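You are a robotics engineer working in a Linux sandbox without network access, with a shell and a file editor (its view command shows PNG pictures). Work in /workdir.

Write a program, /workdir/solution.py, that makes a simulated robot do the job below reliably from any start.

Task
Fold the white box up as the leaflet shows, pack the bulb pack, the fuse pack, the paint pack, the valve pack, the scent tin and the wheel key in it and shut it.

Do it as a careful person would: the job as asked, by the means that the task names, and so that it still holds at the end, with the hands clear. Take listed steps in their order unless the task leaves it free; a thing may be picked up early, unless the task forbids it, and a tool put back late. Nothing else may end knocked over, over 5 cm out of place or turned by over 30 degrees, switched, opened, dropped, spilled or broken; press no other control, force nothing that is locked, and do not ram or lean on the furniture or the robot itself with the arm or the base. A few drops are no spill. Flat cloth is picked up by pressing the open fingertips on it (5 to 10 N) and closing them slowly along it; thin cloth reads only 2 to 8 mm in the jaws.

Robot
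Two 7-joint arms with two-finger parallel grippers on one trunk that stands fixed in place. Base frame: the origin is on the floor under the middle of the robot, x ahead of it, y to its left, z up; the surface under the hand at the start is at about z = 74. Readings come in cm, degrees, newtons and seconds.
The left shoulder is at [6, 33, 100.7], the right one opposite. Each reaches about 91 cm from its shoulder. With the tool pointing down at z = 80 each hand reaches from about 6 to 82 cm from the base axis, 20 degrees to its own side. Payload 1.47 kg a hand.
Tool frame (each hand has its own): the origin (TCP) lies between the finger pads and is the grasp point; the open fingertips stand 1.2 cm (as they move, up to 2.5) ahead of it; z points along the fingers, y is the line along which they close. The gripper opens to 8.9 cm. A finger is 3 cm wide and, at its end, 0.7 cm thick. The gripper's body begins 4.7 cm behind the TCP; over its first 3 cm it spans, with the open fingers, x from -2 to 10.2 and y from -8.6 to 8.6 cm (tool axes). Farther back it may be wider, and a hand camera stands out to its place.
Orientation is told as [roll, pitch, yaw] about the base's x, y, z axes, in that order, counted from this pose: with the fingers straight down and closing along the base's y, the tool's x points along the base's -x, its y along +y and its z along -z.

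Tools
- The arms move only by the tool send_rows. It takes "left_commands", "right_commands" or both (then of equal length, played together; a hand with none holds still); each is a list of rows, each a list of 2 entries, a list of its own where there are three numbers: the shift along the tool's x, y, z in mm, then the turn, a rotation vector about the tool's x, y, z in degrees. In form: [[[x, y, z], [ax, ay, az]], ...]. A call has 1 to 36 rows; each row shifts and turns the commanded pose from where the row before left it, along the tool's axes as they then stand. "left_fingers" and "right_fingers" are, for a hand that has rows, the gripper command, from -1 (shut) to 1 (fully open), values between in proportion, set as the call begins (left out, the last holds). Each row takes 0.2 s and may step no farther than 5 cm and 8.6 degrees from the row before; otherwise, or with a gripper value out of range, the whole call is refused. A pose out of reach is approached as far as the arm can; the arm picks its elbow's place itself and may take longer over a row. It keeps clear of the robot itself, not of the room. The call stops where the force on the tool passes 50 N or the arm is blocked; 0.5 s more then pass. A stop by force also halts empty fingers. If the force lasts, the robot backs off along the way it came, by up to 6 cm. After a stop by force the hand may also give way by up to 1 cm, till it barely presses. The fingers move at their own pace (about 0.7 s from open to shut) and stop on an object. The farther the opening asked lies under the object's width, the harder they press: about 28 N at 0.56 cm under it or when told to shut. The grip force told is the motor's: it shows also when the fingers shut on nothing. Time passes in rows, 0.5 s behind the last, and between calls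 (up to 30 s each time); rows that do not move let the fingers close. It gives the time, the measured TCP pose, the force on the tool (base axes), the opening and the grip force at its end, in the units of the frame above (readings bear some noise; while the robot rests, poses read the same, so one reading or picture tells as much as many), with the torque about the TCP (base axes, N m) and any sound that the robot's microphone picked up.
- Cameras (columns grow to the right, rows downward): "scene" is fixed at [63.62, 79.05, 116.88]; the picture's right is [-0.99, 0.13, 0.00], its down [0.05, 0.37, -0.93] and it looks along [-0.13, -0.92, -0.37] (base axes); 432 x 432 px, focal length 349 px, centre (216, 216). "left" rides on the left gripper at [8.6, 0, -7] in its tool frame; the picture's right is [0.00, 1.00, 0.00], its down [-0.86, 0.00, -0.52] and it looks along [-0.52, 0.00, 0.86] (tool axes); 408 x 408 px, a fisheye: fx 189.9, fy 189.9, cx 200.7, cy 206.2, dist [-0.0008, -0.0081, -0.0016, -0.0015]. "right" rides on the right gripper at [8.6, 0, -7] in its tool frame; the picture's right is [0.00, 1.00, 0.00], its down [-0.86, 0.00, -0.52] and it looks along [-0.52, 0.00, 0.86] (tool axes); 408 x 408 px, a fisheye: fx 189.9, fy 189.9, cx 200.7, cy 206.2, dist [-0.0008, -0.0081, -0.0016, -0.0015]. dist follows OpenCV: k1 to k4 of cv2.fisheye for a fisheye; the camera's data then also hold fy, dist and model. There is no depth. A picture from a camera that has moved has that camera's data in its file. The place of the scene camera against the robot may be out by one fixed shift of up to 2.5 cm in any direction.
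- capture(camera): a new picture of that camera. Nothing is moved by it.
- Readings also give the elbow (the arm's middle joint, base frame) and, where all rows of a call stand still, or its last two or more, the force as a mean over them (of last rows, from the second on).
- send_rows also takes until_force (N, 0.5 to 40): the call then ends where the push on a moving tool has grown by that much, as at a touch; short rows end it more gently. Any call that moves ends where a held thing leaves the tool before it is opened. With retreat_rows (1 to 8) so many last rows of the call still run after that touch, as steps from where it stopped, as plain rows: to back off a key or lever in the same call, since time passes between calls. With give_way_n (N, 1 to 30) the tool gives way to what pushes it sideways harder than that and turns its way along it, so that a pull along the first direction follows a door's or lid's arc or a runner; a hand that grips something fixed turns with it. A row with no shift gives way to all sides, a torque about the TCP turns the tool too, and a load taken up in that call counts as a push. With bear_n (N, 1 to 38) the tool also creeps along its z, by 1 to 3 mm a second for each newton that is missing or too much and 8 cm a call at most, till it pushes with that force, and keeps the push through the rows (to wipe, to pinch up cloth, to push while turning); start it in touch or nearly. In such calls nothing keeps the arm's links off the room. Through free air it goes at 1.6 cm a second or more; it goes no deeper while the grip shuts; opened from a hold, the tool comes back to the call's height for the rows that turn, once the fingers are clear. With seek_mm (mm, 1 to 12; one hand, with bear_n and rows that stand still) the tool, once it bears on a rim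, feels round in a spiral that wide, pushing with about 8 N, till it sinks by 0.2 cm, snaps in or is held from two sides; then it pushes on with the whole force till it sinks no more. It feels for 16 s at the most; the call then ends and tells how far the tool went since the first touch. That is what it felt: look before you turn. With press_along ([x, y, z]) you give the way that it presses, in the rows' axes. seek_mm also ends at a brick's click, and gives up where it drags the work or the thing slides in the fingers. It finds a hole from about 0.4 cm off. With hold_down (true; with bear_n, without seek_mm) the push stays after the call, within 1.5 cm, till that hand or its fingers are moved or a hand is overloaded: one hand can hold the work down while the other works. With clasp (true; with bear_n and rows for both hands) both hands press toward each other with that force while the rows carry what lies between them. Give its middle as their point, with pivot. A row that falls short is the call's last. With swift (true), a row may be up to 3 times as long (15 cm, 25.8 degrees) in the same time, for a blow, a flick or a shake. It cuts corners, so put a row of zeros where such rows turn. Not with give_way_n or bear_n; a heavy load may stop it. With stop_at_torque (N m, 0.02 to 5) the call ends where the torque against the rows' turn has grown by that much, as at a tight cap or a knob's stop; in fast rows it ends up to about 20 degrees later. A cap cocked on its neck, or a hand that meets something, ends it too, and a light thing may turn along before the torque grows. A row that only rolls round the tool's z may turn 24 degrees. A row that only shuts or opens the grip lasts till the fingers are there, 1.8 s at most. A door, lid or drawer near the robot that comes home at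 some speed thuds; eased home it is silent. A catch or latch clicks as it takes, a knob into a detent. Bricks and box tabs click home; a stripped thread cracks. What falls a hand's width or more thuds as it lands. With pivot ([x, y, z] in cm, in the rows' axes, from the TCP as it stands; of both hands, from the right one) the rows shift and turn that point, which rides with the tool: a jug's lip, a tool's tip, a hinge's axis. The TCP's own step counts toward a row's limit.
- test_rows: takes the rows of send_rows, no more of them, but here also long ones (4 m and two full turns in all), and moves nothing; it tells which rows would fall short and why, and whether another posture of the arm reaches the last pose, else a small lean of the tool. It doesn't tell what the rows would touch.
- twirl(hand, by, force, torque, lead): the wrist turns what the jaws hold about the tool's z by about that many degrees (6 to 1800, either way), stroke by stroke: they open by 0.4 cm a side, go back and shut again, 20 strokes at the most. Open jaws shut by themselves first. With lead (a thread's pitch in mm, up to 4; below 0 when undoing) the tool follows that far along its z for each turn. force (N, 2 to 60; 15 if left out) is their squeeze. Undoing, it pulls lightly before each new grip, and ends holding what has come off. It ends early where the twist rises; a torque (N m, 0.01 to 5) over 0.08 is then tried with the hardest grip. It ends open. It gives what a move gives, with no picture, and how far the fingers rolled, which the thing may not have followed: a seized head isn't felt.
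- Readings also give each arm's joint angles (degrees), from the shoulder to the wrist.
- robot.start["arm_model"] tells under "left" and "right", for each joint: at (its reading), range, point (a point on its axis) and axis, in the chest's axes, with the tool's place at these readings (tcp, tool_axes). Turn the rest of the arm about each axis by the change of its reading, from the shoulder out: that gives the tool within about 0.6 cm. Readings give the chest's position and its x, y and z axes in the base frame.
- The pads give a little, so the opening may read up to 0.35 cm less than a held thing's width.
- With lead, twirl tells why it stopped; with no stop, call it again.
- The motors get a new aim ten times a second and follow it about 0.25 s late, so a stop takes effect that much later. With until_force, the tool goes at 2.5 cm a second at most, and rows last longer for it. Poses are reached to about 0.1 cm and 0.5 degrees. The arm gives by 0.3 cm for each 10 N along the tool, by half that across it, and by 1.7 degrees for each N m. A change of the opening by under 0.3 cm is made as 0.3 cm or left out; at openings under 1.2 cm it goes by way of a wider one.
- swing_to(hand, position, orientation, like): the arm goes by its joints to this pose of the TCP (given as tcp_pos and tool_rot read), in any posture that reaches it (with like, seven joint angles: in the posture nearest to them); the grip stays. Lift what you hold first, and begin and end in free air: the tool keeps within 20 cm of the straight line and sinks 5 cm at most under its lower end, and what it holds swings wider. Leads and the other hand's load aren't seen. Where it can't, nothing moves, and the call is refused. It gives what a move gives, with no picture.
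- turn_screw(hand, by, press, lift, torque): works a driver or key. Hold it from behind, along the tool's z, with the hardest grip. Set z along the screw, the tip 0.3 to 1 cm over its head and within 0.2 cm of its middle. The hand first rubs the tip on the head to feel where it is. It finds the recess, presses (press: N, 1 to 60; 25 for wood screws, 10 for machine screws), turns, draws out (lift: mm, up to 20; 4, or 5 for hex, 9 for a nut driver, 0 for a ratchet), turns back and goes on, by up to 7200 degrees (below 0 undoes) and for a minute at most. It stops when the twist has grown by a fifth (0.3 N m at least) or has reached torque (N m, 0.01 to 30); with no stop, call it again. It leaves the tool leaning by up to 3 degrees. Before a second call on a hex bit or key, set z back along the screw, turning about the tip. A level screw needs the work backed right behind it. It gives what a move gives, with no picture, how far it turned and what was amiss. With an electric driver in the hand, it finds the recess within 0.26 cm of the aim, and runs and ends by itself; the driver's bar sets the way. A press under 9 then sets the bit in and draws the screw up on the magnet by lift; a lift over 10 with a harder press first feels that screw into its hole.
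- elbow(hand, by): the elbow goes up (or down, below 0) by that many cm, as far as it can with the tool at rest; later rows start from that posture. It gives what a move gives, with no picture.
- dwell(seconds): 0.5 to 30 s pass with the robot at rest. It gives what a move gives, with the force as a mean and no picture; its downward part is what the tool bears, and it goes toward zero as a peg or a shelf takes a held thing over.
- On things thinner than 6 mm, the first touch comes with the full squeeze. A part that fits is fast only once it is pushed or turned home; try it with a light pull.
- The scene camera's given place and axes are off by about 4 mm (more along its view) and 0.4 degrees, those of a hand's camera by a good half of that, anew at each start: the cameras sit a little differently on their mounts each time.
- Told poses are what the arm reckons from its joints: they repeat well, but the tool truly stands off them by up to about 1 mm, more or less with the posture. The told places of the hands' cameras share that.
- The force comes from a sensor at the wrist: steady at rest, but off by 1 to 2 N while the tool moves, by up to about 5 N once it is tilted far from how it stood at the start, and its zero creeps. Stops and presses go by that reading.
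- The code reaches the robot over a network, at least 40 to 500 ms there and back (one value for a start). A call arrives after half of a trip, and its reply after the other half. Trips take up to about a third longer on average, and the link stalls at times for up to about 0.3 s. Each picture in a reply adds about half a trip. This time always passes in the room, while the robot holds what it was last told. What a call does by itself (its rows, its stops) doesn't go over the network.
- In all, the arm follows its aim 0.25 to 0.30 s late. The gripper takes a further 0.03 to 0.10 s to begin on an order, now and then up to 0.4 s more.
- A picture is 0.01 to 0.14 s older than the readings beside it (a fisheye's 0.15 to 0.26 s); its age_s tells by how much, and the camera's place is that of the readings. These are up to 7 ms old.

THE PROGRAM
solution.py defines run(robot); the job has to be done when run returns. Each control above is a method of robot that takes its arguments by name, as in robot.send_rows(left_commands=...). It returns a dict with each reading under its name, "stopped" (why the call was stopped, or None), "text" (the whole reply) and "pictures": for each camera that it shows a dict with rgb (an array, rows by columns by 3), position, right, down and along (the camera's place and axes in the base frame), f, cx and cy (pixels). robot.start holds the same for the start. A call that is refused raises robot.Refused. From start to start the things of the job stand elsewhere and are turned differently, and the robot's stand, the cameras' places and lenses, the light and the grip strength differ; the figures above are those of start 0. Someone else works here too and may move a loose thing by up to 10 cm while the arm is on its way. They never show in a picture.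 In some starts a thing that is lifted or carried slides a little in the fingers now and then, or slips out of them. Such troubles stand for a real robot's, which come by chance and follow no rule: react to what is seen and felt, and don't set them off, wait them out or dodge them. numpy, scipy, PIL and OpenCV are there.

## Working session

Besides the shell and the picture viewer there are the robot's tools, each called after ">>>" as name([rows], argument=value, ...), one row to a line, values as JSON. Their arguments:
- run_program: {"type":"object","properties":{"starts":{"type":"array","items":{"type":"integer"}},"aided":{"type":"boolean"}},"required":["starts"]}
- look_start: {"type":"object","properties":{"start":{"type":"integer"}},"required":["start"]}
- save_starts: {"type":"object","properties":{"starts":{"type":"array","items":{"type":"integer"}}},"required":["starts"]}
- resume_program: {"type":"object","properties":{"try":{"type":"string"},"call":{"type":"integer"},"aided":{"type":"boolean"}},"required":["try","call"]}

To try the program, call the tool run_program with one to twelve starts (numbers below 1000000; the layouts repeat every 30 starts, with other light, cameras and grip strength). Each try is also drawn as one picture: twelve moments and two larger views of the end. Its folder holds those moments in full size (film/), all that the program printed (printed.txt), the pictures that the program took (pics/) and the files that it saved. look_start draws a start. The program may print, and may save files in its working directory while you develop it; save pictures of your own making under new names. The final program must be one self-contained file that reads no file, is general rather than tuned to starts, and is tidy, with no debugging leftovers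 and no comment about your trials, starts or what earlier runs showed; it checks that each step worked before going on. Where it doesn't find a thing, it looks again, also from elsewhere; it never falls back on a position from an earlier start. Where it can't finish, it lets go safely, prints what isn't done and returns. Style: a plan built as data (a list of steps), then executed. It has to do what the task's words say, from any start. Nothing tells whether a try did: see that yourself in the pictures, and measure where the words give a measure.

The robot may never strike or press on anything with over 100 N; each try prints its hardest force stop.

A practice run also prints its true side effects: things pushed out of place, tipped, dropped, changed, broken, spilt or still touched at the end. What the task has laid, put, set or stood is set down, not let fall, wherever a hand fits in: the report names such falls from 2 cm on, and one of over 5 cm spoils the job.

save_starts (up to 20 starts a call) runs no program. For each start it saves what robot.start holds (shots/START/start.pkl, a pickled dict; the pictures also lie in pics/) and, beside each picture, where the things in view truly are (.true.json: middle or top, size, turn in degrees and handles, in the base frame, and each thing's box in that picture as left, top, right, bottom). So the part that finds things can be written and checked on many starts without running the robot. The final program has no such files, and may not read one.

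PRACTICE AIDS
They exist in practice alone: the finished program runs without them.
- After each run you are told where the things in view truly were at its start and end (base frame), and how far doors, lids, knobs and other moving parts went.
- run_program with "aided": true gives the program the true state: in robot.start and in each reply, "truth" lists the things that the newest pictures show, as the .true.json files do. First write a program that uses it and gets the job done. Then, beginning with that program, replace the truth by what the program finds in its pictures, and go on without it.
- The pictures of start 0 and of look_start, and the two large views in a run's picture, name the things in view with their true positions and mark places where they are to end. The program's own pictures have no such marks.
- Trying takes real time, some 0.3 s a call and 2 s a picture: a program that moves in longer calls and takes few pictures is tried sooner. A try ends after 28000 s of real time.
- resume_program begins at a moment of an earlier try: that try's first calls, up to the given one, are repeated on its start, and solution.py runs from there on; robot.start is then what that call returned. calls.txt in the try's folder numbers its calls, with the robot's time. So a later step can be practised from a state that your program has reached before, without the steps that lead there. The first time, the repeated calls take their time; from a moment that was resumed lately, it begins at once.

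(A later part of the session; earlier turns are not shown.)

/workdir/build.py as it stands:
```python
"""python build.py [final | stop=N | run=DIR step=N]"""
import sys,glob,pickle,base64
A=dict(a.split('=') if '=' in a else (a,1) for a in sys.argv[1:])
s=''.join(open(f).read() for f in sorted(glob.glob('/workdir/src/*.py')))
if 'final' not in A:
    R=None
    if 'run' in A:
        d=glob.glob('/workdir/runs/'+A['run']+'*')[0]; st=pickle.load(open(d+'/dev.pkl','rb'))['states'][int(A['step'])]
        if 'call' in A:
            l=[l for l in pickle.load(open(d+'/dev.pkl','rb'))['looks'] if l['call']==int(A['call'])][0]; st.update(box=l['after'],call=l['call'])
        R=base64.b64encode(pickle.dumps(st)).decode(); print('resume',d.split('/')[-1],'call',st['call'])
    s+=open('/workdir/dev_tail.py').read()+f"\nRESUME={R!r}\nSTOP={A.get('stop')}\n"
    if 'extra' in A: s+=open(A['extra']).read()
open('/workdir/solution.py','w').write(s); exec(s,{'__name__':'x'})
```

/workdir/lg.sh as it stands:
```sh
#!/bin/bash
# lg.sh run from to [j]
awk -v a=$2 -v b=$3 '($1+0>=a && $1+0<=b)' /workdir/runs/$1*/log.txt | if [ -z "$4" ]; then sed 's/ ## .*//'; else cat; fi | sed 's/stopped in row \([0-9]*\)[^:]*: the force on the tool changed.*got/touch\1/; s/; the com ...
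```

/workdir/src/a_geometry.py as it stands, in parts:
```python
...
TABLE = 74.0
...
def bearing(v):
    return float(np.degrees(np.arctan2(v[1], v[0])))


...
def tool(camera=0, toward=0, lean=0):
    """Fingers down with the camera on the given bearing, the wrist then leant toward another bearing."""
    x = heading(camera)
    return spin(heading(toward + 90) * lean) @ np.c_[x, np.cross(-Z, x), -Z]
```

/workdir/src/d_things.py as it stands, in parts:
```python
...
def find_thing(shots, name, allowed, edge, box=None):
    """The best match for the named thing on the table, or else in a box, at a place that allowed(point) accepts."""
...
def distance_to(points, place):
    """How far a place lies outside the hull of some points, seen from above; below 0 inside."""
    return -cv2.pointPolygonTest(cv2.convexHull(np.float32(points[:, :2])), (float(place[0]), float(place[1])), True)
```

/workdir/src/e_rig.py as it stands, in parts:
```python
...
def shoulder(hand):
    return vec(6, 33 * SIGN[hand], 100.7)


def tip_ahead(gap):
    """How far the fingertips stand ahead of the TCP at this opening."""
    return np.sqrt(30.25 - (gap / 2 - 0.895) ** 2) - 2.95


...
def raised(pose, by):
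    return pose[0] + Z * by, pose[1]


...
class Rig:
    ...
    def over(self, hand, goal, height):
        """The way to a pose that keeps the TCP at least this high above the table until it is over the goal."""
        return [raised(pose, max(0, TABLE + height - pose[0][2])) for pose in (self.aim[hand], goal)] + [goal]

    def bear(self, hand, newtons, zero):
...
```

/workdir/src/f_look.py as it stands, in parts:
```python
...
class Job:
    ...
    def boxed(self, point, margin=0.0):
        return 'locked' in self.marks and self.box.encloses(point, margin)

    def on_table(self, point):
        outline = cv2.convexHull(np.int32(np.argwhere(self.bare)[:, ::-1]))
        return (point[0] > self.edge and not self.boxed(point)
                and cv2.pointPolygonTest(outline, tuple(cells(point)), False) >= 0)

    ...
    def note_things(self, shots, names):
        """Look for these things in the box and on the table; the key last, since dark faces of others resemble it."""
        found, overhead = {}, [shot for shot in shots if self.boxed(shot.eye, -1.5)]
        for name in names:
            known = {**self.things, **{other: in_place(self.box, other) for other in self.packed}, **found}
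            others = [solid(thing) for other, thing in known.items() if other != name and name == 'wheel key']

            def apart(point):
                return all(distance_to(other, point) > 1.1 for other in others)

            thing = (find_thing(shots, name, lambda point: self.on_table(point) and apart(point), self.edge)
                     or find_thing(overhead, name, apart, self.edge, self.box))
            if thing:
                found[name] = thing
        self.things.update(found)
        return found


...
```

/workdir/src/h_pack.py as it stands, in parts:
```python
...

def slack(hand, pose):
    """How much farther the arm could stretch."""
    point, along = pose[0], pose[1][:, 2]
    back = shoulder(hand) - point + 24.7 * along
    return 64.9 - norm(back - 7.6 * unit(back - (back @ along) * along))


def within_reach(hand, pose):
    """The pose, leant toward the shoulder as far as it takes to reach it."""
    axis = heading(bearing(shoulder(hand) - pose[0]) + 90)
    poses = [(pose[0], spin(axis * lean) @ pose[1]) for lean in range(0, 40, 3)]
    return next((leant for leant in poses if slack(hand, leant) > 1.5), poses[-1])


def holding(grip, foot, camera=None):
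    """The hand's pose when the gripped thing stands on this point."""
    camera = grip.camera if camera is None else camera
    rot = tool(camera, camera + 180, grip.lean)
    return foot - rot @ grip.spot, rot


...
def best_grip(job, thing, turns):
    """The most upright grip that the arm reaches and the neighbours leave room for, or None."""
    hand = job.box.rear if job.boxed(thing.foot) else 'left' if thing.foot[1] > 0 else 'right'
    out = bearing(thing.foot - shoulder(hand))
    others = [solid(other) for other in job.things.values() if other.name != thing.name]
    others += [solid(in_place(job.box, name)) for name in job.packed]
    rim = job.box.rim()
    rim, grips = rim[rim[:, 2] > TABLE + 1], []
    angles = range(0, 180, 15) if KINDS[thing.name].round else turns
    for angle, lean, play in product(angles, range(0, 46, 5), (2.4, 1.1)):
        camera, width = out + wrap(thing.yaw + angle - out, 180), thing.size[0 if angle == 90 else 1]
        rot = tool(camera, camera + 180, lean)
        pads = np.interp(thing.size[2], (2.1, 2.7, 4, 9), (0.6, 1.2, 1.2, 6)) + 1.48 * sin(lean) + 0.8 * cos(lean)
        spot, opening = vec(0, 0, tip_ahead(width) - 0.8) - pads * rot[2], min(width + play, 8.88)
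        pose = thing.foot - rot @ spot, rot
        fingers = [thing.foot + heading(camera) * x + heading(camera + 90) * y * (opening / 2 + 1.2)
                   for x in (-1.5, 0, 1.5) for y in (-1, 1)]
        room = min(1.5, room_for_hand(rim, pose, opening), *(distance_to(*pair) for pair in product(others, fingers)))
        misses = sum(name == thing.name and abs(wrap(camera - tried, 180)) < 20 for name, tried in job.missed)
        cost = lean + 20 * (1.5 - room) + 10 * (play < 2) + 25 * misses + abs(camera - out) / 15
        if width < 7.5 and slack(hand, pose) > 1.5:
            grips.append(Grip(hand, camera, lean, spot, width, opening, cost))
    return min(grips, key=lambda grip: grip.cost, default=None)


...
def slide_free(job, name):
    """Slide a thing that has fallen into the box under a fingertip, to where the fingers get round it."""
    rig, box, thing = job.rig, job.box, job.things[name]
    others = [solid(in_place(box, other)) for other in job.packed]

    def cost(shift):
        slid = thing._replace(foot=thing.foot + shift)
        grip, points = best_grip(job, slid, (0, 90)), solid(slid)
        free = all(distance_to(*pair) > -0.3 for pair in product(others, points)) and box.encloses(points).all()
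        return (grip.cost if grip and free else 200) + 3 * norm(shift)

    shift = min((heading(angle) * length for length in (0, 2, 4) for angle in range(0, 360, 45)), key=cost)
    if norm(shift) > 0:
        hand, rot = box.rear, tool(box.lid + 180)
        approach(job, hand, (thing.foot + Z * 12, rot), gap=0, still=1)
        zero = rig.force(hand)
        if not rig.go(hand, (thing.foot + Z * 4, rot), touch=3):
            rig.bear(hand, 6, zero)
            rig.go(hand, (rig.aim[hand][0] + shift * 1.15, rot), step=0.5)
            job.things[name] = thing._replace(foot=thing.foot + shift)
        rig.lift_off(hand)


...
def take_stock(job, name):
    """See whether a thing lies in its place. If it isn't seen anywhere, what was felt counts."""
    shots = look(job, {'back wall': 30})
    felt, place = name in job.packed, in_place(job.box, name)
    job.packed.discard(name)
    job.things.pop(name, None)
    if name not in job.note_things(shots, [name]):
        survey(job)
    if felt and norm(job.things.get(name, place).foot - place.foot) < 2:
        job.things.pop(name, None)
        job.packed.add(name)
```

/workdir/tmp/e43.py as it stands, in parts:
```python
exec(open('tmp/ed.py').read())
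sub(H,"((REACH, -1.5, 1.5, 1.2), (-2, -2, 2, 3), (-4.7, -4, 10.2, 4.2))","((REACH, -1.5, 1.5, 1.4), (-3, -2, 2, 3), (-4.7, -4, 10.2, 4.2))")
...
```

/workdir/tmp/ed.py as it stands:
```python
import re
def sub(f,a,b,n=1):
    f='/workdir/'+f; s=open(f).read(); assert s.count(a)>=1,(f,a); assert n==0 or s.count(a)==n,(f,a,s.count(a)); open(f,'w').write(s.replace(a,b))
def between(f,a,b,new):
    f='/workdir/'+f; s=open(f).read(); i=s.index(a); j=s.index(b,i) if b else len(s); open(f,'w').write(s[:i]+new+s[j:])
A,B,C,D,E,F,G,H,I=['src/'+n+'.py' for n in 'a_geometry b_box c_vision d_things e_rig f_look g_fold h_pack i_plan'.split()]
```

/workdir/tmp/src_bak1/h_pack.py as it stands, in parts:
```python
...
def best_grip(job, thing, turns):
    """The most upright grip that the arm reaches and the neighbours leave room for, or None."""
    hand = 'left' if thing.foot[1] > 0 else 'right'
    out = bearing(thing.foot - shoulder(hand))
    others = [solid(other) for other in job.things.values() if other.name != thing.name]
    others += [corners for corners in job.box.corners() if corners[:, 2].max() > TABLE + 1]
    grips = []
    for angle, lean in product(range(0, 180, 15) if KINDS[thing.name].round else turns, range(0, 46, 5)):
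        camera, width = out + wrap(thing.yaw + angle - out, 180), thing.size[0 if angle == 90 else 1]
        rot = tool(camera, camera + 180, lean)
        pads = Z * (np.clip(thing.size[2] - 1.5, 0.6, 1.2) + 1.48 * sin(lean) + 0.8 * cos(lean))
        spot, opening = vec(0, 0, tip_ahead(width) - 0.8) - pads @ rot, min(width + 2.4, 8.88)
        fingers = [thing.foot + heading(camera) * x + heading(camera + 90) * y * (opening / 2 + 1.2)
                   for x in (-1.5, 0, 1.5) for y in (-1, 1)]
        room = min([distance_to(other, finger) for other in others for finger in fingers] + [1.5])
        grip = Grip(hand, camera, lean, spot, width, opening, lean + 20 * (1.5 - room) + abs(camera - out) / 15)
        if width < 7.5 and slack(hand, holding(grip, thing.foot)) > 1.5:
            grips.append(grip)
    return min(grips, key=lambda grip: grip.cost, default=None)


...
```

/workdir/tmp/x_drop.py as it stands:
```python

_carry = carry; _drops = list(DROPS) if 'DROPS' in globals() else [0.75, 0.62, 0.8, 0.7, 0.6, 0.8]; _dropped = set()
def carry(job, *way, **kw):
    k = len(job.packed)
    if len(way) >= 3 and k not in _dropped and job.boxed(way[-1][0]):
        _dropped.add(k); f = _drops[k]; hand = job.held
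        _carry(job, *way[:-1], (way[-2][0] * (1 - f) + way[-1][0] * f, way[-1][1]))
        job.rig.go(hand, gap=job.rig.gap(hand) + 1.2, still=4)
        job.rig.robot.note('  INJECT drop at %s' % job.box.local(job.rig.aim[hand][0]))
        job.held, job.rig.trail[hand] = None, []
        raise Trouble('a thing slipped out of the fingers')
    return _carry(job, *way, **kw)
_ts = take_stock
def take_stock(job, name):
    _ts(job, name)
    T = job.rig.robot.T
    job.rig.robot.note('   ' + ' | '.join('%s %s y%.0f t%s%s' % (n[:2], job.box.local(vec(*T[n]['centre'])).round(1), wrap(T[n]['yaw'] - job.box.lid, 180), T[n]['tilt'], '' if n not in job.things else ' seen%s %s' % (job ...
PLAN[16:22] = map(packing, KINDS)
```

```bash
cd /workdir && cat > tmp/e44.py <<'E'
exec(open('tmp/ed.py').read())
s=open('src/h_pack.py').read(); i=s.index('def slack(hand, pose):'); j=s.index('def holding(')
block=s[i:j]; open('src/h_pack.py','w').write(s[:i]+s[j:])
sub(E,'def tip_ahead(gap):',block+'def tip_ahead(gap):')
sub(E,'''        return [raised(pose, max(0, TABLE + height - pose[0][2])) for pose in (self.aim[hand], goal)] + [goal]
''','''        return [within_reach(hand, raised(pose, max(0, TABLE + height - pose[0][2])))
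                for pose in (self.aim[hand], goal)] + [goal]
''')
sub(F,"find_thing(overhead, name, apart, self.edge, self.box)","find_thing(overhead, name, self.boxed, self.edge, self.box)")
sub(F,'''            def apart(point):
                return all(distance_to(other, point) > 1.1 for other in others)

            thing = (find_thing(shots, name, lambda point: self.on_table(point) and apart(point), self.edge)
''','''            def loose(point):
                return self.on_table(point) and all(distance_to(other, point) > 1.1 for other in others)

            thing = (find_thing(shots, name, loose, self.edge)
''')
sub(H,'''    hand = job.box.rear if job.boxed(thing.foot) else 'left' if thing.foot[1] > 0 else 'right'
    out = bearing(thing.foot - shoulder(hand))
''','''    hand = 'left' if thing.foot[1] > 0 else 'right'
    out = bearing(thing.foot - shoulder(hand))
    if job.boxed(thing.foot):                  # the camera has to keep away from the lid
        hand, out = job.box.fore, -45 * job.box.side
''')
sub(H,"hand, rot = box.rear, tool(box.lid + 180)","hand, rot = box.fore, tool()")
sub(H,"place.foot) < 2:","place.foot) < 2.5:")
E
python tmp/e44.py; sed -n '/def note_things/,/return found/p' src/f_look.py; python build.py run=056_start36 step=16 extra=tmp/x_drop.py
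```

```text
    def note_things(self, shots, names):
        """Look for these things in the box and on the table; the key last, since dark faces of others resemble it."""
        found, overhead = {}, [shot for shot in shots if self.boxed(shot.eye, -1.5)]
        for name in names:
            known = {**self.things, **{other: in_place(self.box, other) for other in self.packed}, **found}
            others = [solid(thing) for other, thing in known.items() if other != name and name == 'wheel key']

            def loose(point):
                return self.on_table(point) and all(distance_to(other, point) > 1.1 for other in others)

            thing = (find_thing(shots, name, loose, self.edge)
                     or find_thing(overhead, name, self.boxed, self.edge, self.box))
            if thing:
                found[name] = thing
        self.things.update(found)
        return found
resume 056_start36 call 396
```

>>> resume_program(try="056_start36", call=396, aided=true)

```text
start 36: the program ran to its end; ended at 1983 s after 638 calls; force stops 0; side effects: valve pack was let fall 4 cm into its place; scent tin was let fall 3 cm into its place; picture: runs/062_start36/film.png
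truly, at the start (base frame, cm): white box middle [61.3, 2.9, 74.1], turned -23.0 degrees; bulb pack middle [68.7, -33.4, 75.7], turned -169.0 degrees; white box inside top [61.3, 3.1, 74.3], turned -23.0 degrees; fuse pack middle [49.6, -23.8, 75.0], turned 19.0 degrees; paint pack middle [54.1, -40.2, 75.3], turned 73.0 degrees; valve pack middle [65.2, 52.1, 75.1], turned -35.0 degrees; scent tin middle [71.4, 36.8, 75.3], turned 44.0 degrees; wheel key middle [48.5, 43.8, 75.8], turned -66.0 degrees; white box left lid wing middle [58.9, 26.7, 74.1], turned to 0.0 degrees (shut 90.0, open 0.0); white box inner wall middle [55.0, -11.8, 74.1], turned to 0.0 degrees (shut 90.0, open 0.0); white box left front ear middle [45.5, -2.0, 74.1], turned to -0.0 degrees (shut 90.0, open 0.0); white box wall top middle [56.0, -9.3, 74.1], turned to -0.0 degrees (shut 90.0, open 0.0); white box lid flap middle [73.2, 30.7, 74.1], turned to 0.0 degrees (shut 90.0, open 0.0); white box lid middle [69.4, 21.9, 74.1], turned to 0.0 degrees (shut 90.0, open 0.0); white box left back ear middle [53.9, 17.5, 74.1], turned to 0.0 degrees (shut 90.0, open 0.0); white box front wall middle [57.1, -6.8, 74.1], turned to -0.0 degrees (shut 90.0, open 0.0)
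truly, at the end (base frame, cm): white box middle [52.7, -9.0, 74.1], turned 0.0 degrees; bulb pack middle [59.0, -12.2, 76.2], turned -83.0 degrees; white box inside top [52.7, -8.9, 74.3], turned 0.0 degrees; fuse pack middle [51.5, -3.3, 75.3], turned 178.0 degrees; paint pack middle [46.1, -10.5, 75.6], turned -91.0 degrees; valve pack middle [51.8, -11.3, 75.4], turned 90.0 degrees; scent tin middle [57.3, -6.6, 75.6], turned -122.0 degrees; wheel key middle [56.3, 38.9, 75.4], turned 44.0 degrees; white box lid flap middle [52.7, 15.1, 88.2], turned to 56.9 degrees (shut 90.0, open 0.0); white box left lid wing middle [43.0, 8.2, 83.3], turned to 89.2 degrees (shut 90.0, open 0.0); white box wall top middle [52.7, -16.9, 79.0], turned to 88.0 degrees (shut 90.0, open 0.0); white box lid middle [52.7, 9.1, 81.6], turned to -1.0 degrees (shut 90.0, open 0.0); white box front wall middle [52.7, -17.2, 76.6], turned to 89.4 degrees (shut 90.0, open 0.0); white box inner wall middle [52.7, -16.5, 76.6], turned to 91.2 degrees (shut 90.0, open 0.0); white box right lid wing middle [62.4, 8.2, 83.3], turned to 91.2 degrees (shut 90.0, open 0.0); white box left side middle [42.5, -9.0, 76.6], turned to 89.2 degrees (shut 90.0, open 0.0)
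truly, parts that move: white box left lid wing turns from 90 (shut) to 0 (open) degrees: 0 at the start, 0 to 89.3 on the way, 89.2 at the end; white box inner wall turns from 90 (shut) to 0 (open) degrees: 0 at the start, 0 to 92.3 on the way, 91.2 at the end; white box left front ear turns from 90 (shut) to 0 (open) degrees: -0 at the start, -0 to 89.6 on the way, 89.6 at the end; white box wall top turns from 90 (shut) to 0 (open) degrees: -0 at the start, -0 to 89.3 on the way, 88 at the end; white box lid flap turns from 90 (shut) to 0 (open) degrees: 0 at the start, 0 to 57 on the way, 56.9 at the end; white box lid turns from 90 (shut) to 0 (open) degrees: 0 at the start, -1 to 0 on the way, -1 at the end; white box left back ear turns from 90 (shut) to 0 (open) degrees: 0 at the start, 0 to 85.2 on the way, 84.8 at the end; white box front wall turns from 90 (shut) to 0 (open) degrees: -0 at the start, -0 to 89.5 on the way, 89.4 at the end
FAILED at 21 pack the wheel key t=1983 troubles 20
```

```bash
cd /workdir && cut -c1-330 runs/062_start36/notes.txt
```

```text
  INJECT drop at [ 7.12 -5.78 10.46]
  TROUBLE at 9: a thing slipped out of the fingers
   bu [ 8.  -2.8  3.4] y-54 t90 seen[ 8.3 -3.5] (6.2, 3.8, 3.4)
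[16 c14 t806] pack the bulb pack ag0.63 (11.6 -8.8 89.8) FW=90/89 WT=90/89 IW=90/90 BW=41/41 FL=57/57 fS=90 fFE=90 fBE=84 fW=93 nS=90/89 nFE=90 nBE=84/85 nW=84/89
   bu [ 6.7 -2.4  2.2] y2 t90
[16 c76 t917] pack the bulb pack ag0.66 (10.9 -9.0 89.0) fFE=90/90 in:b
  INJECT drop at [5.72 3.74 9.68]
  TROUBLE at 85: a thing slipped out of the fingers
   bu [ 6.7 -2.4  2.2] y2 t90 | fu [5.8 3.6 1.3] y-88 t0 seen[5.8 3.9] (5.2, 4.0, 2.0)
[17 c90 t951] pack the fuse pack ag0.65 (10.8 -9.0 89.0)  in:b
  TROUBLE at 113: the fuse pack is not in the grip
   bu [ 6.4 -2.6  2.2] y1 t90 | fu [5.5 3.5 1.3] y-88 t0 seen[6.4 4.2] (5.2, 4.0, 2.0)
[17 c119 t1019] pack the fuse pack ag0.64 (7.5 -8.8 89.1) fS=90/89 in:b
[17 c128 t1035] pull the box onto th ag0.65 (11.4 -9.0 90.1)  in:b
   bu [ 6.4 -2.6  2.2] y3 t90 | fu [-0.3  5.6  1.3] y-89 t0
[17 c163 t1106] pack the fuse pack ag0.63 (10.5 -10.3 89.3)  in:f,b
[18 c172 t1121] pull the box onto th ag0.66 (11.6 -8.9 89.9) BW=38 in:f,b
  TROUBLE at 180: a thing slipped out of the fingers
   bu [ 6.5 -2.6  2.2] y2 t90 | fu [-0.4  5.6  1.3] y-89 t0 | pa [  6.9 -38.1   1.3] y74 t0 seen[  6.9 -38.1] (8.4, 2.7, 2.7)
[18 c194 t1152] pack the paint pack ag0.71 (11.6 -8.9 89.9) fW=93/91 in:f,b
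  INJECT drop at [-3.91 -4.28 10.53]
  TROUBLE at 205: a thing slipped out of the fingers
   bu [ 6.4 -2.6  2.2] y2 t90 | fu [-0.4  5.6  1.3] y-89 t0 | pa [-4.  -3.7  3.9] y1 t37 seen[-4.5 -3.4] (8.4, 2.7, 2.7)
[18 c210 t1180] pack the paint pack ag0.68 (11.6 -8.9 89.8)  in:f,b
   bu [ 6.4 -2.6  2.2] y2 t90 | fu [-0.4  5.6  1.3] y-89 t0 | pa [-6.7 -1.5  1.6] y0 t0
[18 c237 t1238] pack the paint pack ag0.66 (11.6 -8.9 89.9)  in:p,f,b
  INJECT drop at [ 4.4  -0.71  9.98]
  TROUBLE at 247: a thing slipped out of the fingers
   bu [ 6.5 -2.6  2.2] y2 t90 | fu [-0.4  5.6  1.3] y-89 t0 | pa [-6.6 -1.5  1.6] y0 t0 | va [-1.2 -0.6  1.4] y0 t180 seen[-1.1 -0.4] (7.0, 3.6, 2.2)
[19 c252 t1270] pack the valve pack ag0.66 (11.6 -8.9 89.9)  in:p,f,b
  TROUBLE at 280: the place for a thing is not free
   bu [ 6.4 -1.8  2.2] y2 t90 | fu [-0.4  6.5  1.3] y89 t0 | pa [-6.7 -0.8  1.6] y0 t0 | va [ 16.1 -21.4   1.1] y-69 t180 seen[ 16.3 -21.3] (7.0, 3.6, 2.2)
[19 c296 t1358] pack the valve pack ag0.62 (12.0 -6.4 89.6) ERR[ 0.16 -0.76] -0.4 tilt0 BW=33 fBE=78 nBE=75 nW=81/89 in:p,f,b
[19 c305 t1373] pull the box onto th ag0.64 (11.5 -9.0 90.0) FL=46/57 fBE=84 nBE=82/85 in:p,f,b
   bu [ 6.4 -2.7  2.2] y3 t90 | fu [-0.4  5.6  1.3] y89 t0 | pa [-6.7 -1.6  1.6] y0 t0 | va [-0.9 -2.4  1.4] y0 t180
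[19 c322 t1407] pack the valve pack ag0.66 (11.5 -9.0 89.9)  in:p,v,f,b
  INJECT drop at [10.04  3.42 10.28]
  TROUBLE at 331: a thing slipped out of the fingers
   bu [ 6.4 -2.8  2.2] y3 t90 | fu [-0.6  5.7  1.3] y88 t0 | pa [-6.7 -1.6  1.6] y0 t0 | va [-0.9 -2.4  1.4] y0 t180 | sc [4.5 3.  2.6] y-36 t154 seen[4.7 3.4] (5.2, 5.2, 2.7)
[20 c336 t1436] pack the scent tin ag0.66 (11.5 -9.0 90.0)  in:p,v,f,b
  TROUBLE at 345: a thing slipped out of the fingers
   bu [ 6.5 -3.   2.2] y2 t90 | fu [-1.2  5.7  1.3] y88 t0 | pa [-6.7 -1.7  1.6] y-0 t0 | va [-0.9 -2.5  1.4] y-0 t180 | sc [4.  5.5 1.6] y-33 t180 seen[4.  5.8] (5.2, 5.2, 2.7)
[20 c350 t1461] pack the scent tin ag0.68 (11.5 -8.9 90.1)  in:p,v,f,b
  TROUBLE at 371: the scent tin is not in the grip
   bu [ 6.4 -3.   2.2] y2 t90 | fu [-1.2  5.7  1.3] y88 t0 | pa [-6.8 -1.5  1.6] y-0 t0 | va [-1.  -2.4  1.4] y-0 t180 | sc [5.6 3.9 1.6] y-33 t180 seen[5.8 4.3] (5.2, 5.2, 2.7)
[20 c378 t1529] pack the scent tin ag0.69 (11.7 -8.9 90.2) fBE=87 in:p,v,f,b
  TROUBLE at 394: a thing slipped out of the fingers
   bu [ 6.6 -3.1  2.2] y2 t90 | fu [-1.2  5.7  1.3] y88 t0 | pa [-6.7 -1.5  1.6] y-0 t0 | va [-0.9 -2.4  1.4] y-0 t180 | sc [4.1 2.5 1.6] y-31 t180 seen[4.1 2.7] (5.2, 5.2, 2.7)
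[20 c399 t1564] pack the scent tin ag0.68 (11.6 -8.9 90.2)  in:p,v,f,b
  TROUBLE at 420: the scent tin is not in the grip
   bu [ 6.4 -2.4  2.2] y2 t90 | fu [-1.3  5.8  1.3] y88 t0 | pa [-6.8 -1.6  1.6] y-1 t0 | va [-1.  -2.3  1.4] y-1 t180 | sc [6.1 3.8 1.6] y-32 t180 seen[6.3 4.2] (5.2, 5.2, 2.7)
[20 c426 t1624] pack the scent tin ag0.67 (11.7 -9.0 89.5)  in:p,v,f,b
  TROUBLE at 447: the scent tin is not in the grip
   bu [ 6.2 -2.4  2.2] y7 t90 | fu [-1.3  6.6  1.3] y88 t0 | pa [-6.7 -0.8  1.6] y0 t0 | va [-1.  -1.6  1.4] y0 t180 | sc [4.4 3.2 1.6] y-32 t180 seen[4.5 3.4] (5.2, 5.2, 2.7)
[20 c453 t1684] pack the scent tin ag0.61 (12.7 -8.5 94.8) ERR[ 0.16 -0.75] -0.2 tilt0 fBE=80 nBE=71/85 in:p,v,f,b
  TROUBLE at 463: the place for a thing is not free
   bu [ 6.1 -2.4  2.2] y7 t90 | fu [-1.3  6.5  1.3] y88 t0 | pa [-6.8 -0.8  1.6] y-0 t0 | va [-1.  -1.6  1.4] y-0 t180 | wh [11.  25.7 24.5] y-6 t25
[21 c492 t1753] pack the wheel key ag0.64 (12.7 -8.4 95.0) ERR[ 0.18 -0.73] 0.0 tilt0 FL=50/57 nBE=66 in:p,v,f,b
[21 c501 t1768] pull the box onto th ag0.65 (11.5 -8.9 89.9) BW=36/38 FL=46/57 fBE=84 nBE=81/85 in:p,v,f,b
[21 c519 t1787] find the box and the (11.5 -8.9 89.9)  in:p,v,f,b
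  TROUBLE at 531: the wheel key is not in the grip
   bu [ 6.2 -3.2  2.2] y7 t90 | fu [-1.3  5.7  1.3] y88 t0 | pa [-6.7 -1.6  1.6] y-1 t0 | va [-1.  -2.3  1.4] y0 t180 | wh [ 3.5 49.5  1.4] y-49 t90 seen[ 3.5 49.4] (2.8, 2.8, 3.6)
[21 c536 t1818] pack the wheel key ag0.68 (11.5 -9.0 89.9)  in:p,v,f,b
  TROUBLE at 543: the wheel key is not in the grip
   bu [ 6.2 -3.2  2.2] y7 t90 | fu [-1.3  5.7  1.3] y88 t0 | pa [-6.7 -1.6  1.6] y-1 t0 | va [-1.  -2.3  1.4] y0 t180 | wh [ 3.1 48.9  1.4] y-48 t90 seen[ 3.2 48.8] (2.8, 2.8, 3.6)
[21 c548 t1843] pack the wheel key ag0.68 (11.5 -9.0 89.9)  in:p,v,f,b
  TROUBLE at 555: the wheel key is not in the grip
   bu [ 6.2 -3.2  2.2] y7 t90 | fu [-1.3  5.7  1.3] y88 t0 | pa [-6.7 -1.5  1.6] y-1 t0 | va [-1.  -2.3  1.4] y0 t180 | wh [ 3.1 48.5  1.4] y-48 t90 seen[ 3.3 48.5] (2.8, 2.8, 3.6)
[21 c569 t1877] pack the wheel key ag0.72 (11.5 -9.0 89.9)  in:p,v,f,b
  TROUBLE at 576: the wheel key is not in the grip
   bu [ 6.2 -3.2  2.2] y7 t90 | fu [-1.3  5.7  1.3] y88 t0 | pa [-6.7 -1.5  1.6] y-1 t0 | va [-1.  -2.3  1.4] y0 t180 | wh [ 3.3 48.1  1.4] y-47 t90 seen[ 3.4 48.3] (2.8, 2.8, 3.6)
[21 c590 t1910] pack the wheel key ag0.73 (11.5 -9.0 89.9)  in:p,v,f,b
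  TROUBLE at 599: the wheel key is not in the grip
   bu [ 6.2 -3.2  2.2] y7 t90 | fu [-1.3  5.7  1.3] y88 t0 | pa [-6.7 -1.5  1.6] y-1 t0 | va [-1.  -2.3  1.4] y0 t180 | wh [ 3.3 48.   1.4] y-46 t90 seen[ 3.4 48.2] (2.8, 2.8, 3.6)
[21 c613 t1945] pack the wheel key ag0.70 (11.5 -9.0 89.9)  in:p,v,f,b
  TROUBLE at 620: the wheel key is not in the grip
   bu [ 6.2 -3.2  2.2] y7 t90 | fu [-1.3  5.7  1.3] y88 t0 | pa [-6.7 -1.5  1.6] y-1 t0 | va [-1.  -2.3  1.4] y0 t180 | wh [ 3.4 47.9  1.4] y-46 t90 seen[ 3.5 48.1] (2.8, 2.8, 3.6)
[21 c634 t1978] pack the wheel key ag0.71 (11.5 -9.0 89.9)  in:p,v,f,b
FAILED at 21 pack the wheel key
```

```bash
cd /workdir && cat > l1.sh <<'E'
#!/bin/bash
# only the moving hand
W=400 ./lg.sh $1 $2 $3 | grep -v capture | sed -E 's/ (l|r) p\[[^]]*\] F\[[^]]*\] g[0-9.]*\/[0-9.]*//; s/ \|//; s/, /,/g; s/no touch.*//' | cut -c1-${W:-170}
E
chmod +x l1.sh; ./l1.sh 062 272 283; echo; ./l1.sh 062 306 320; echo; ./l1.sh 062 351 372 | grep -v "g[0-4]\.[0-9]*/0\.[0-9] $"; echo;  ./l1.sh 062 458 470; echo; ./l1.sh 062 524 532
```

```text
272 t=1308 l* p[41.91,41.97,101.0] F[-0.4,0.2,0.2] g0.0/21.0 
273 t=1313 r* p[71.63,-21.94,87.03] F[-0.2,-0.1,-0.1] g6.03/0.1 
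275 t=1320 r* p[71.95,-30.65,80.46] F[-0.9,0.1,-0.4] g6.03/0.0 
276 t=1322 r* p[72.01,-30.66,77.23] F[-0.3,0.2,0.1] g6.03/0.0 
277 t=1324 r* p[72.0,-30.67,77.23] F[-0.3,-0.2,0.1] g3.56/10.5 
278 t=1325 r* p[71.98,-30.71,81.49] F[-0.9,0.0,-0.9] g3.56/11.0 
279 t=1332 r* p[51.93,-11.24,84.07] F[-0.5,-0.1,-0.5] g3.56/10.8 
280 t=1334 r* p[51.95,-11.28,82.33] F[-0.7,-0.2,-0.4] g3.56/11.2 touch1
281 t=1340 r* p[69.86,-28.57,81.55] F[-0.5,-0.2,-0.3] g3.12/0.1 stopped in row 26 (right hand): the held thing left the tool
282 t=1342 r* p[69.8,-28.5,81.58] F[-0.6,-0.1,0.2] g4.12/0.0 
283 t=1346 l* p[47.87,17.95,99.88] F[-0.4,0.3,-0.1] g0.0/21.0 r* p[47.17,-10.85,91.07] F[-0.5,-0.1,-0.1] g0.0/16.2 

306 t=1376 l* p[41.9,41.99,100.94] F[-0.4,0.4,0.0] g0.0/20.9 
307 t=1380 r* p[61.49,-31.17,87.13] F[-0.1,-0.2,0.0] g6.01/0.1 
309 t=1382 r* p[69.33,-27.74,80.56] F[-0.2,-0.1,0.0] g6.01/0.1 
310 t=1384 r* p[69.28,-27.8,77.22] F[-0.3,-0.1,0.2] g6.01/0.0 
311 t=1386 r* p[69.28,-27.8,77.23] F[-0.3,-0.2,0.3] g3.56/10.7 
312 t=1387 r* p[69.23,-27.76,81.53] F[-0.5,-0.7,-0.7] g3.56/11.1 
313 t=1392 r* p[51.75,-11.45,84.02] F[-0.4,-0.1,-0.6] g3.56/10.9 
314 t=1394 r* p[51.85,-11.48,78.65] F[-0.5,-0.3,-0.7] g3.56/11.1 
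315 t=1396 r* p[51.85,-11.45,77.56] F[-0.2,-0.2,-0.4] g3.56/10.4 touch7
316 t=1398 r* p[51.85,-11.45,77.56] F[-0.2,-0.2,-0.1] g4.61/0.0 
317 t=1400 r* p[51.86,-11.46,86.61] F[-0.6,-0.1,-0.2] g4.61/0.0 
318 t=1404 l* p[47.69,17.82,99.88] F[-0.3,0.4,0.4] g0.0/21.2 r* p[47.29,-11.08,91.02] F[-0.3,-0.1,-0.2] g0.0/22.8 

351 t=1465 r* p[56.83,-3.09,86.25] F[-0.3,-0.1,0.1] g0.0/22.9 
352 t=1469 r* p[56.8,-3.24,79.41] F[-0.6,-0.2,0.8] g0.0/22.8 touch2
353 t=1470 r* p[56.87,-3.18,79.4] F[0.5,-0.8,4.2] g0.0/22.5 
354 t=1470 r* p[56.87,-3.18,79.39] F[-1.4,-0.9,6.4] g0.0/22.2 
355 t=1472 r* p[58.47,-4.82,79.41] F[-0.7,-0.5,6.1] g0.0/22.3 
356 t=1473 r* p[58.52,-4.78,87.47] F[0.0,-0.3,0.5] g0.0/23.3 
357 t=1476 l* p[41.94,42.03,100.85] F[-0.4,0.0,0.1] g0.0/22.7 
358 t=1479 r* p[52.44,-9.94,94.98] F[-0.4,-0.4,0.0] g7.6/0.0 
360 t=1485 r* p[58.63,-4.71,84.68] F[-0.4,0.0,0.5] g7.6/0.1 
361 t=1488 r* p[58.61,-4.77,79.76] F[-0.2,-0.2,0.9] g7.6/0.0 touch2
362 t=1489 r* p[58.59,-4.79,79.96] F[-0.3,0.0,-0.1] g7.6/0.0 
371 t=1506 r* p[58.59,-4.78,79.96] F[-0.2,-0.2,-0.2] g7.6/0.2 
372 t=1507 l* p[41.94,41.97,100.86] F[-0.5,0.8,0.0] g0.0/23.1 

458 t=1696 l* p[48.63,43.81,77.62] F[-0.5,0.5,0.0] g5.19/0.1 
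459 t=1698 l* p[48.63,43.81,77.64] F[-0.5,0.6,0.1] g2.76/16.2 
460 t=1699 l* p[48.61,43.81,81.92] F[0.0,0.6,-1.2] g2.76/17.1 
461 t=1707 l* p[54.94,-4.31,84.13] F[-0.5,1.1,-1.0] g2.76/17.5 
462 t=1708 l* p[46.02,-4.16,84.11] F[-0.5,0.8,-1.0] g2.76/16.7 
463 t=1710 l* p[46.06,-4.13,80.63] F[-0.1,1.0,0.4] g2.76/16.8 touch2
464 t=1718 l* p[59.32,33.93,81.95] F[-0.4,0.9,-0.8] g2.76/17.2 
465 t=1720 l* p[48.42,43.82,79.85] F[-0.5,0.8,-1.0] g2.76/16.8 
466 t=1721 l* p[48.47,43.84,78.94] F[-0.4,0.9,-1.1] g2.76/16.8 
467 t=1723 l* p[48.49,43.89,77.84] F[0.0,0.3,0.3] g2.76/16.6 touch7
468 t=1724 l* p[48.49,43.89,77.84] F[-0.2,0.4,0.2] g3.79/0.0 
469 t=1726 l* p[48.44,43.9,86.82] F[-0.3,1.0,-0.3] g3.79/0.1 
470 t=1728 l* p[48.44,43.81,77.83] F[-0.3,0.6,-0.2] g3.79/0.1 

525 t=1798 r* p[42.04,-41.97,101.05] F[0.2,-0.1,-0.1] g0.0/22.2 
526 t=1800 l* p[48.09,44.89,87.07] F[-0.3,0.7,0.3] g5.19/0.1 
528 t=1802 l* p[56.95,40.54,82.35] F[-0.4,0.8,-0.2] g5.19/0.1 
529 t=1805 l* p[56.94,40.52,77.81] F[-0.5,0.9,-0.1] g5.19/0.0 
530 t=1807 l* p[56.91,40.52,77.81] F[-0.6,0.8,0.1] g4.16/28.1 
531 t=1808 l* p[56.91,40.52,77.81] F[-0.3,0.8,0.0] g5.17/0.1 
532 t=1814 l* p[48.11,44.95,95.98] F[-0.4,0.9,-0.3] g5.17/0.1 
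```

```bash
cd /workdir; ls; wc -l src/*; cat build.py; cat tmp/ed.py
```

```text
build.py
camlib.py
dev.py
dev_collect.py
dev_tail.py
e1.py
e2.py
e3.py
e4.py
e5.py
e6.py
f1.py
f2.py
f3.py
f4.py
f5.py
f6.py
f7.py
jl.sh
l1.sh
layouts.pkl
layouts.py
lg.sh
lib.py
lk.py
mont.py
pics
pv.py
runs
shots
sm.py
solution.py
src
start0
steps.py
t.py
tmp
vt.py
   75 src/a_geometry.py
  124 src/b_box.py
  197 src/c_vision.py
  135 src/d_things.py
  183 src/e_rig.py
  162 src/f_look.py
  382 src/g_fold.py
  256 src/h_pack.py
  141 src/i_plan.py
 1655 total
"""python build.py [final | stop=N | run=DIR step=N]"""
import sys,glob,pickle,base64
A=dict(a.split('=') if '=' in a else (a,1) for a in sys.argv[1:])
s=''.join(open(f).read() for f in sorted(glob.glob('/workdir/src/*.py')))
if 'final' not in A:
    R=None
    if 'run' in A:
        d=glob.glob('/workdir/runs/'+A['run']+'*')[0]; st=pickle.load(open(d+'/dev.pkl','rb'))['states'][int(A['step'])]
        if 'call' in A:
            l=[l for l in pickle.load(open(d+'/dev.pkl','rb'))['looks'] if l['call']==int(A['call'])][0]; st.update(box=l['after'],call=l['call'])
        R=base64.b64encode(pickle.dumps(st)).decode(); print('resume',d.split('/')[-1],'call',st['call'])
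    s+=open('/workdir/dev_tail.py').read()+f"\nRESUME={R!r}\nSTOP={A.get('stop')}\n"
    if 'extra' in A: s+=open(A['extra']).read()
open('/workdir/solution.py','w').write(s); exec(s,{'__name__':'x'})
import re
def sub(f,a,b,n=1):
    f='/workdir/'+f; s=open(f).read(); assert s.count(a)>=1,(f,a); assert n==0 or s.count(a)==n,(f,a,s.count(a)); open(f,'w').write(s.replace(a,b))
def between(f,a,b,new):
    f='/workdir/'+f; s=open(f).read(); i=s.index(a); j=s.index(b,i) if b else len(s); open(f,'w').write(s[:i]+new+s[j:])
A,B,C,D,E,F,G,H,I=['src/'+n+'.py' for n in 'a_geometry b_box c_vision d_things e_rig f_look g_fold h_pack i_plan'.split()]
```

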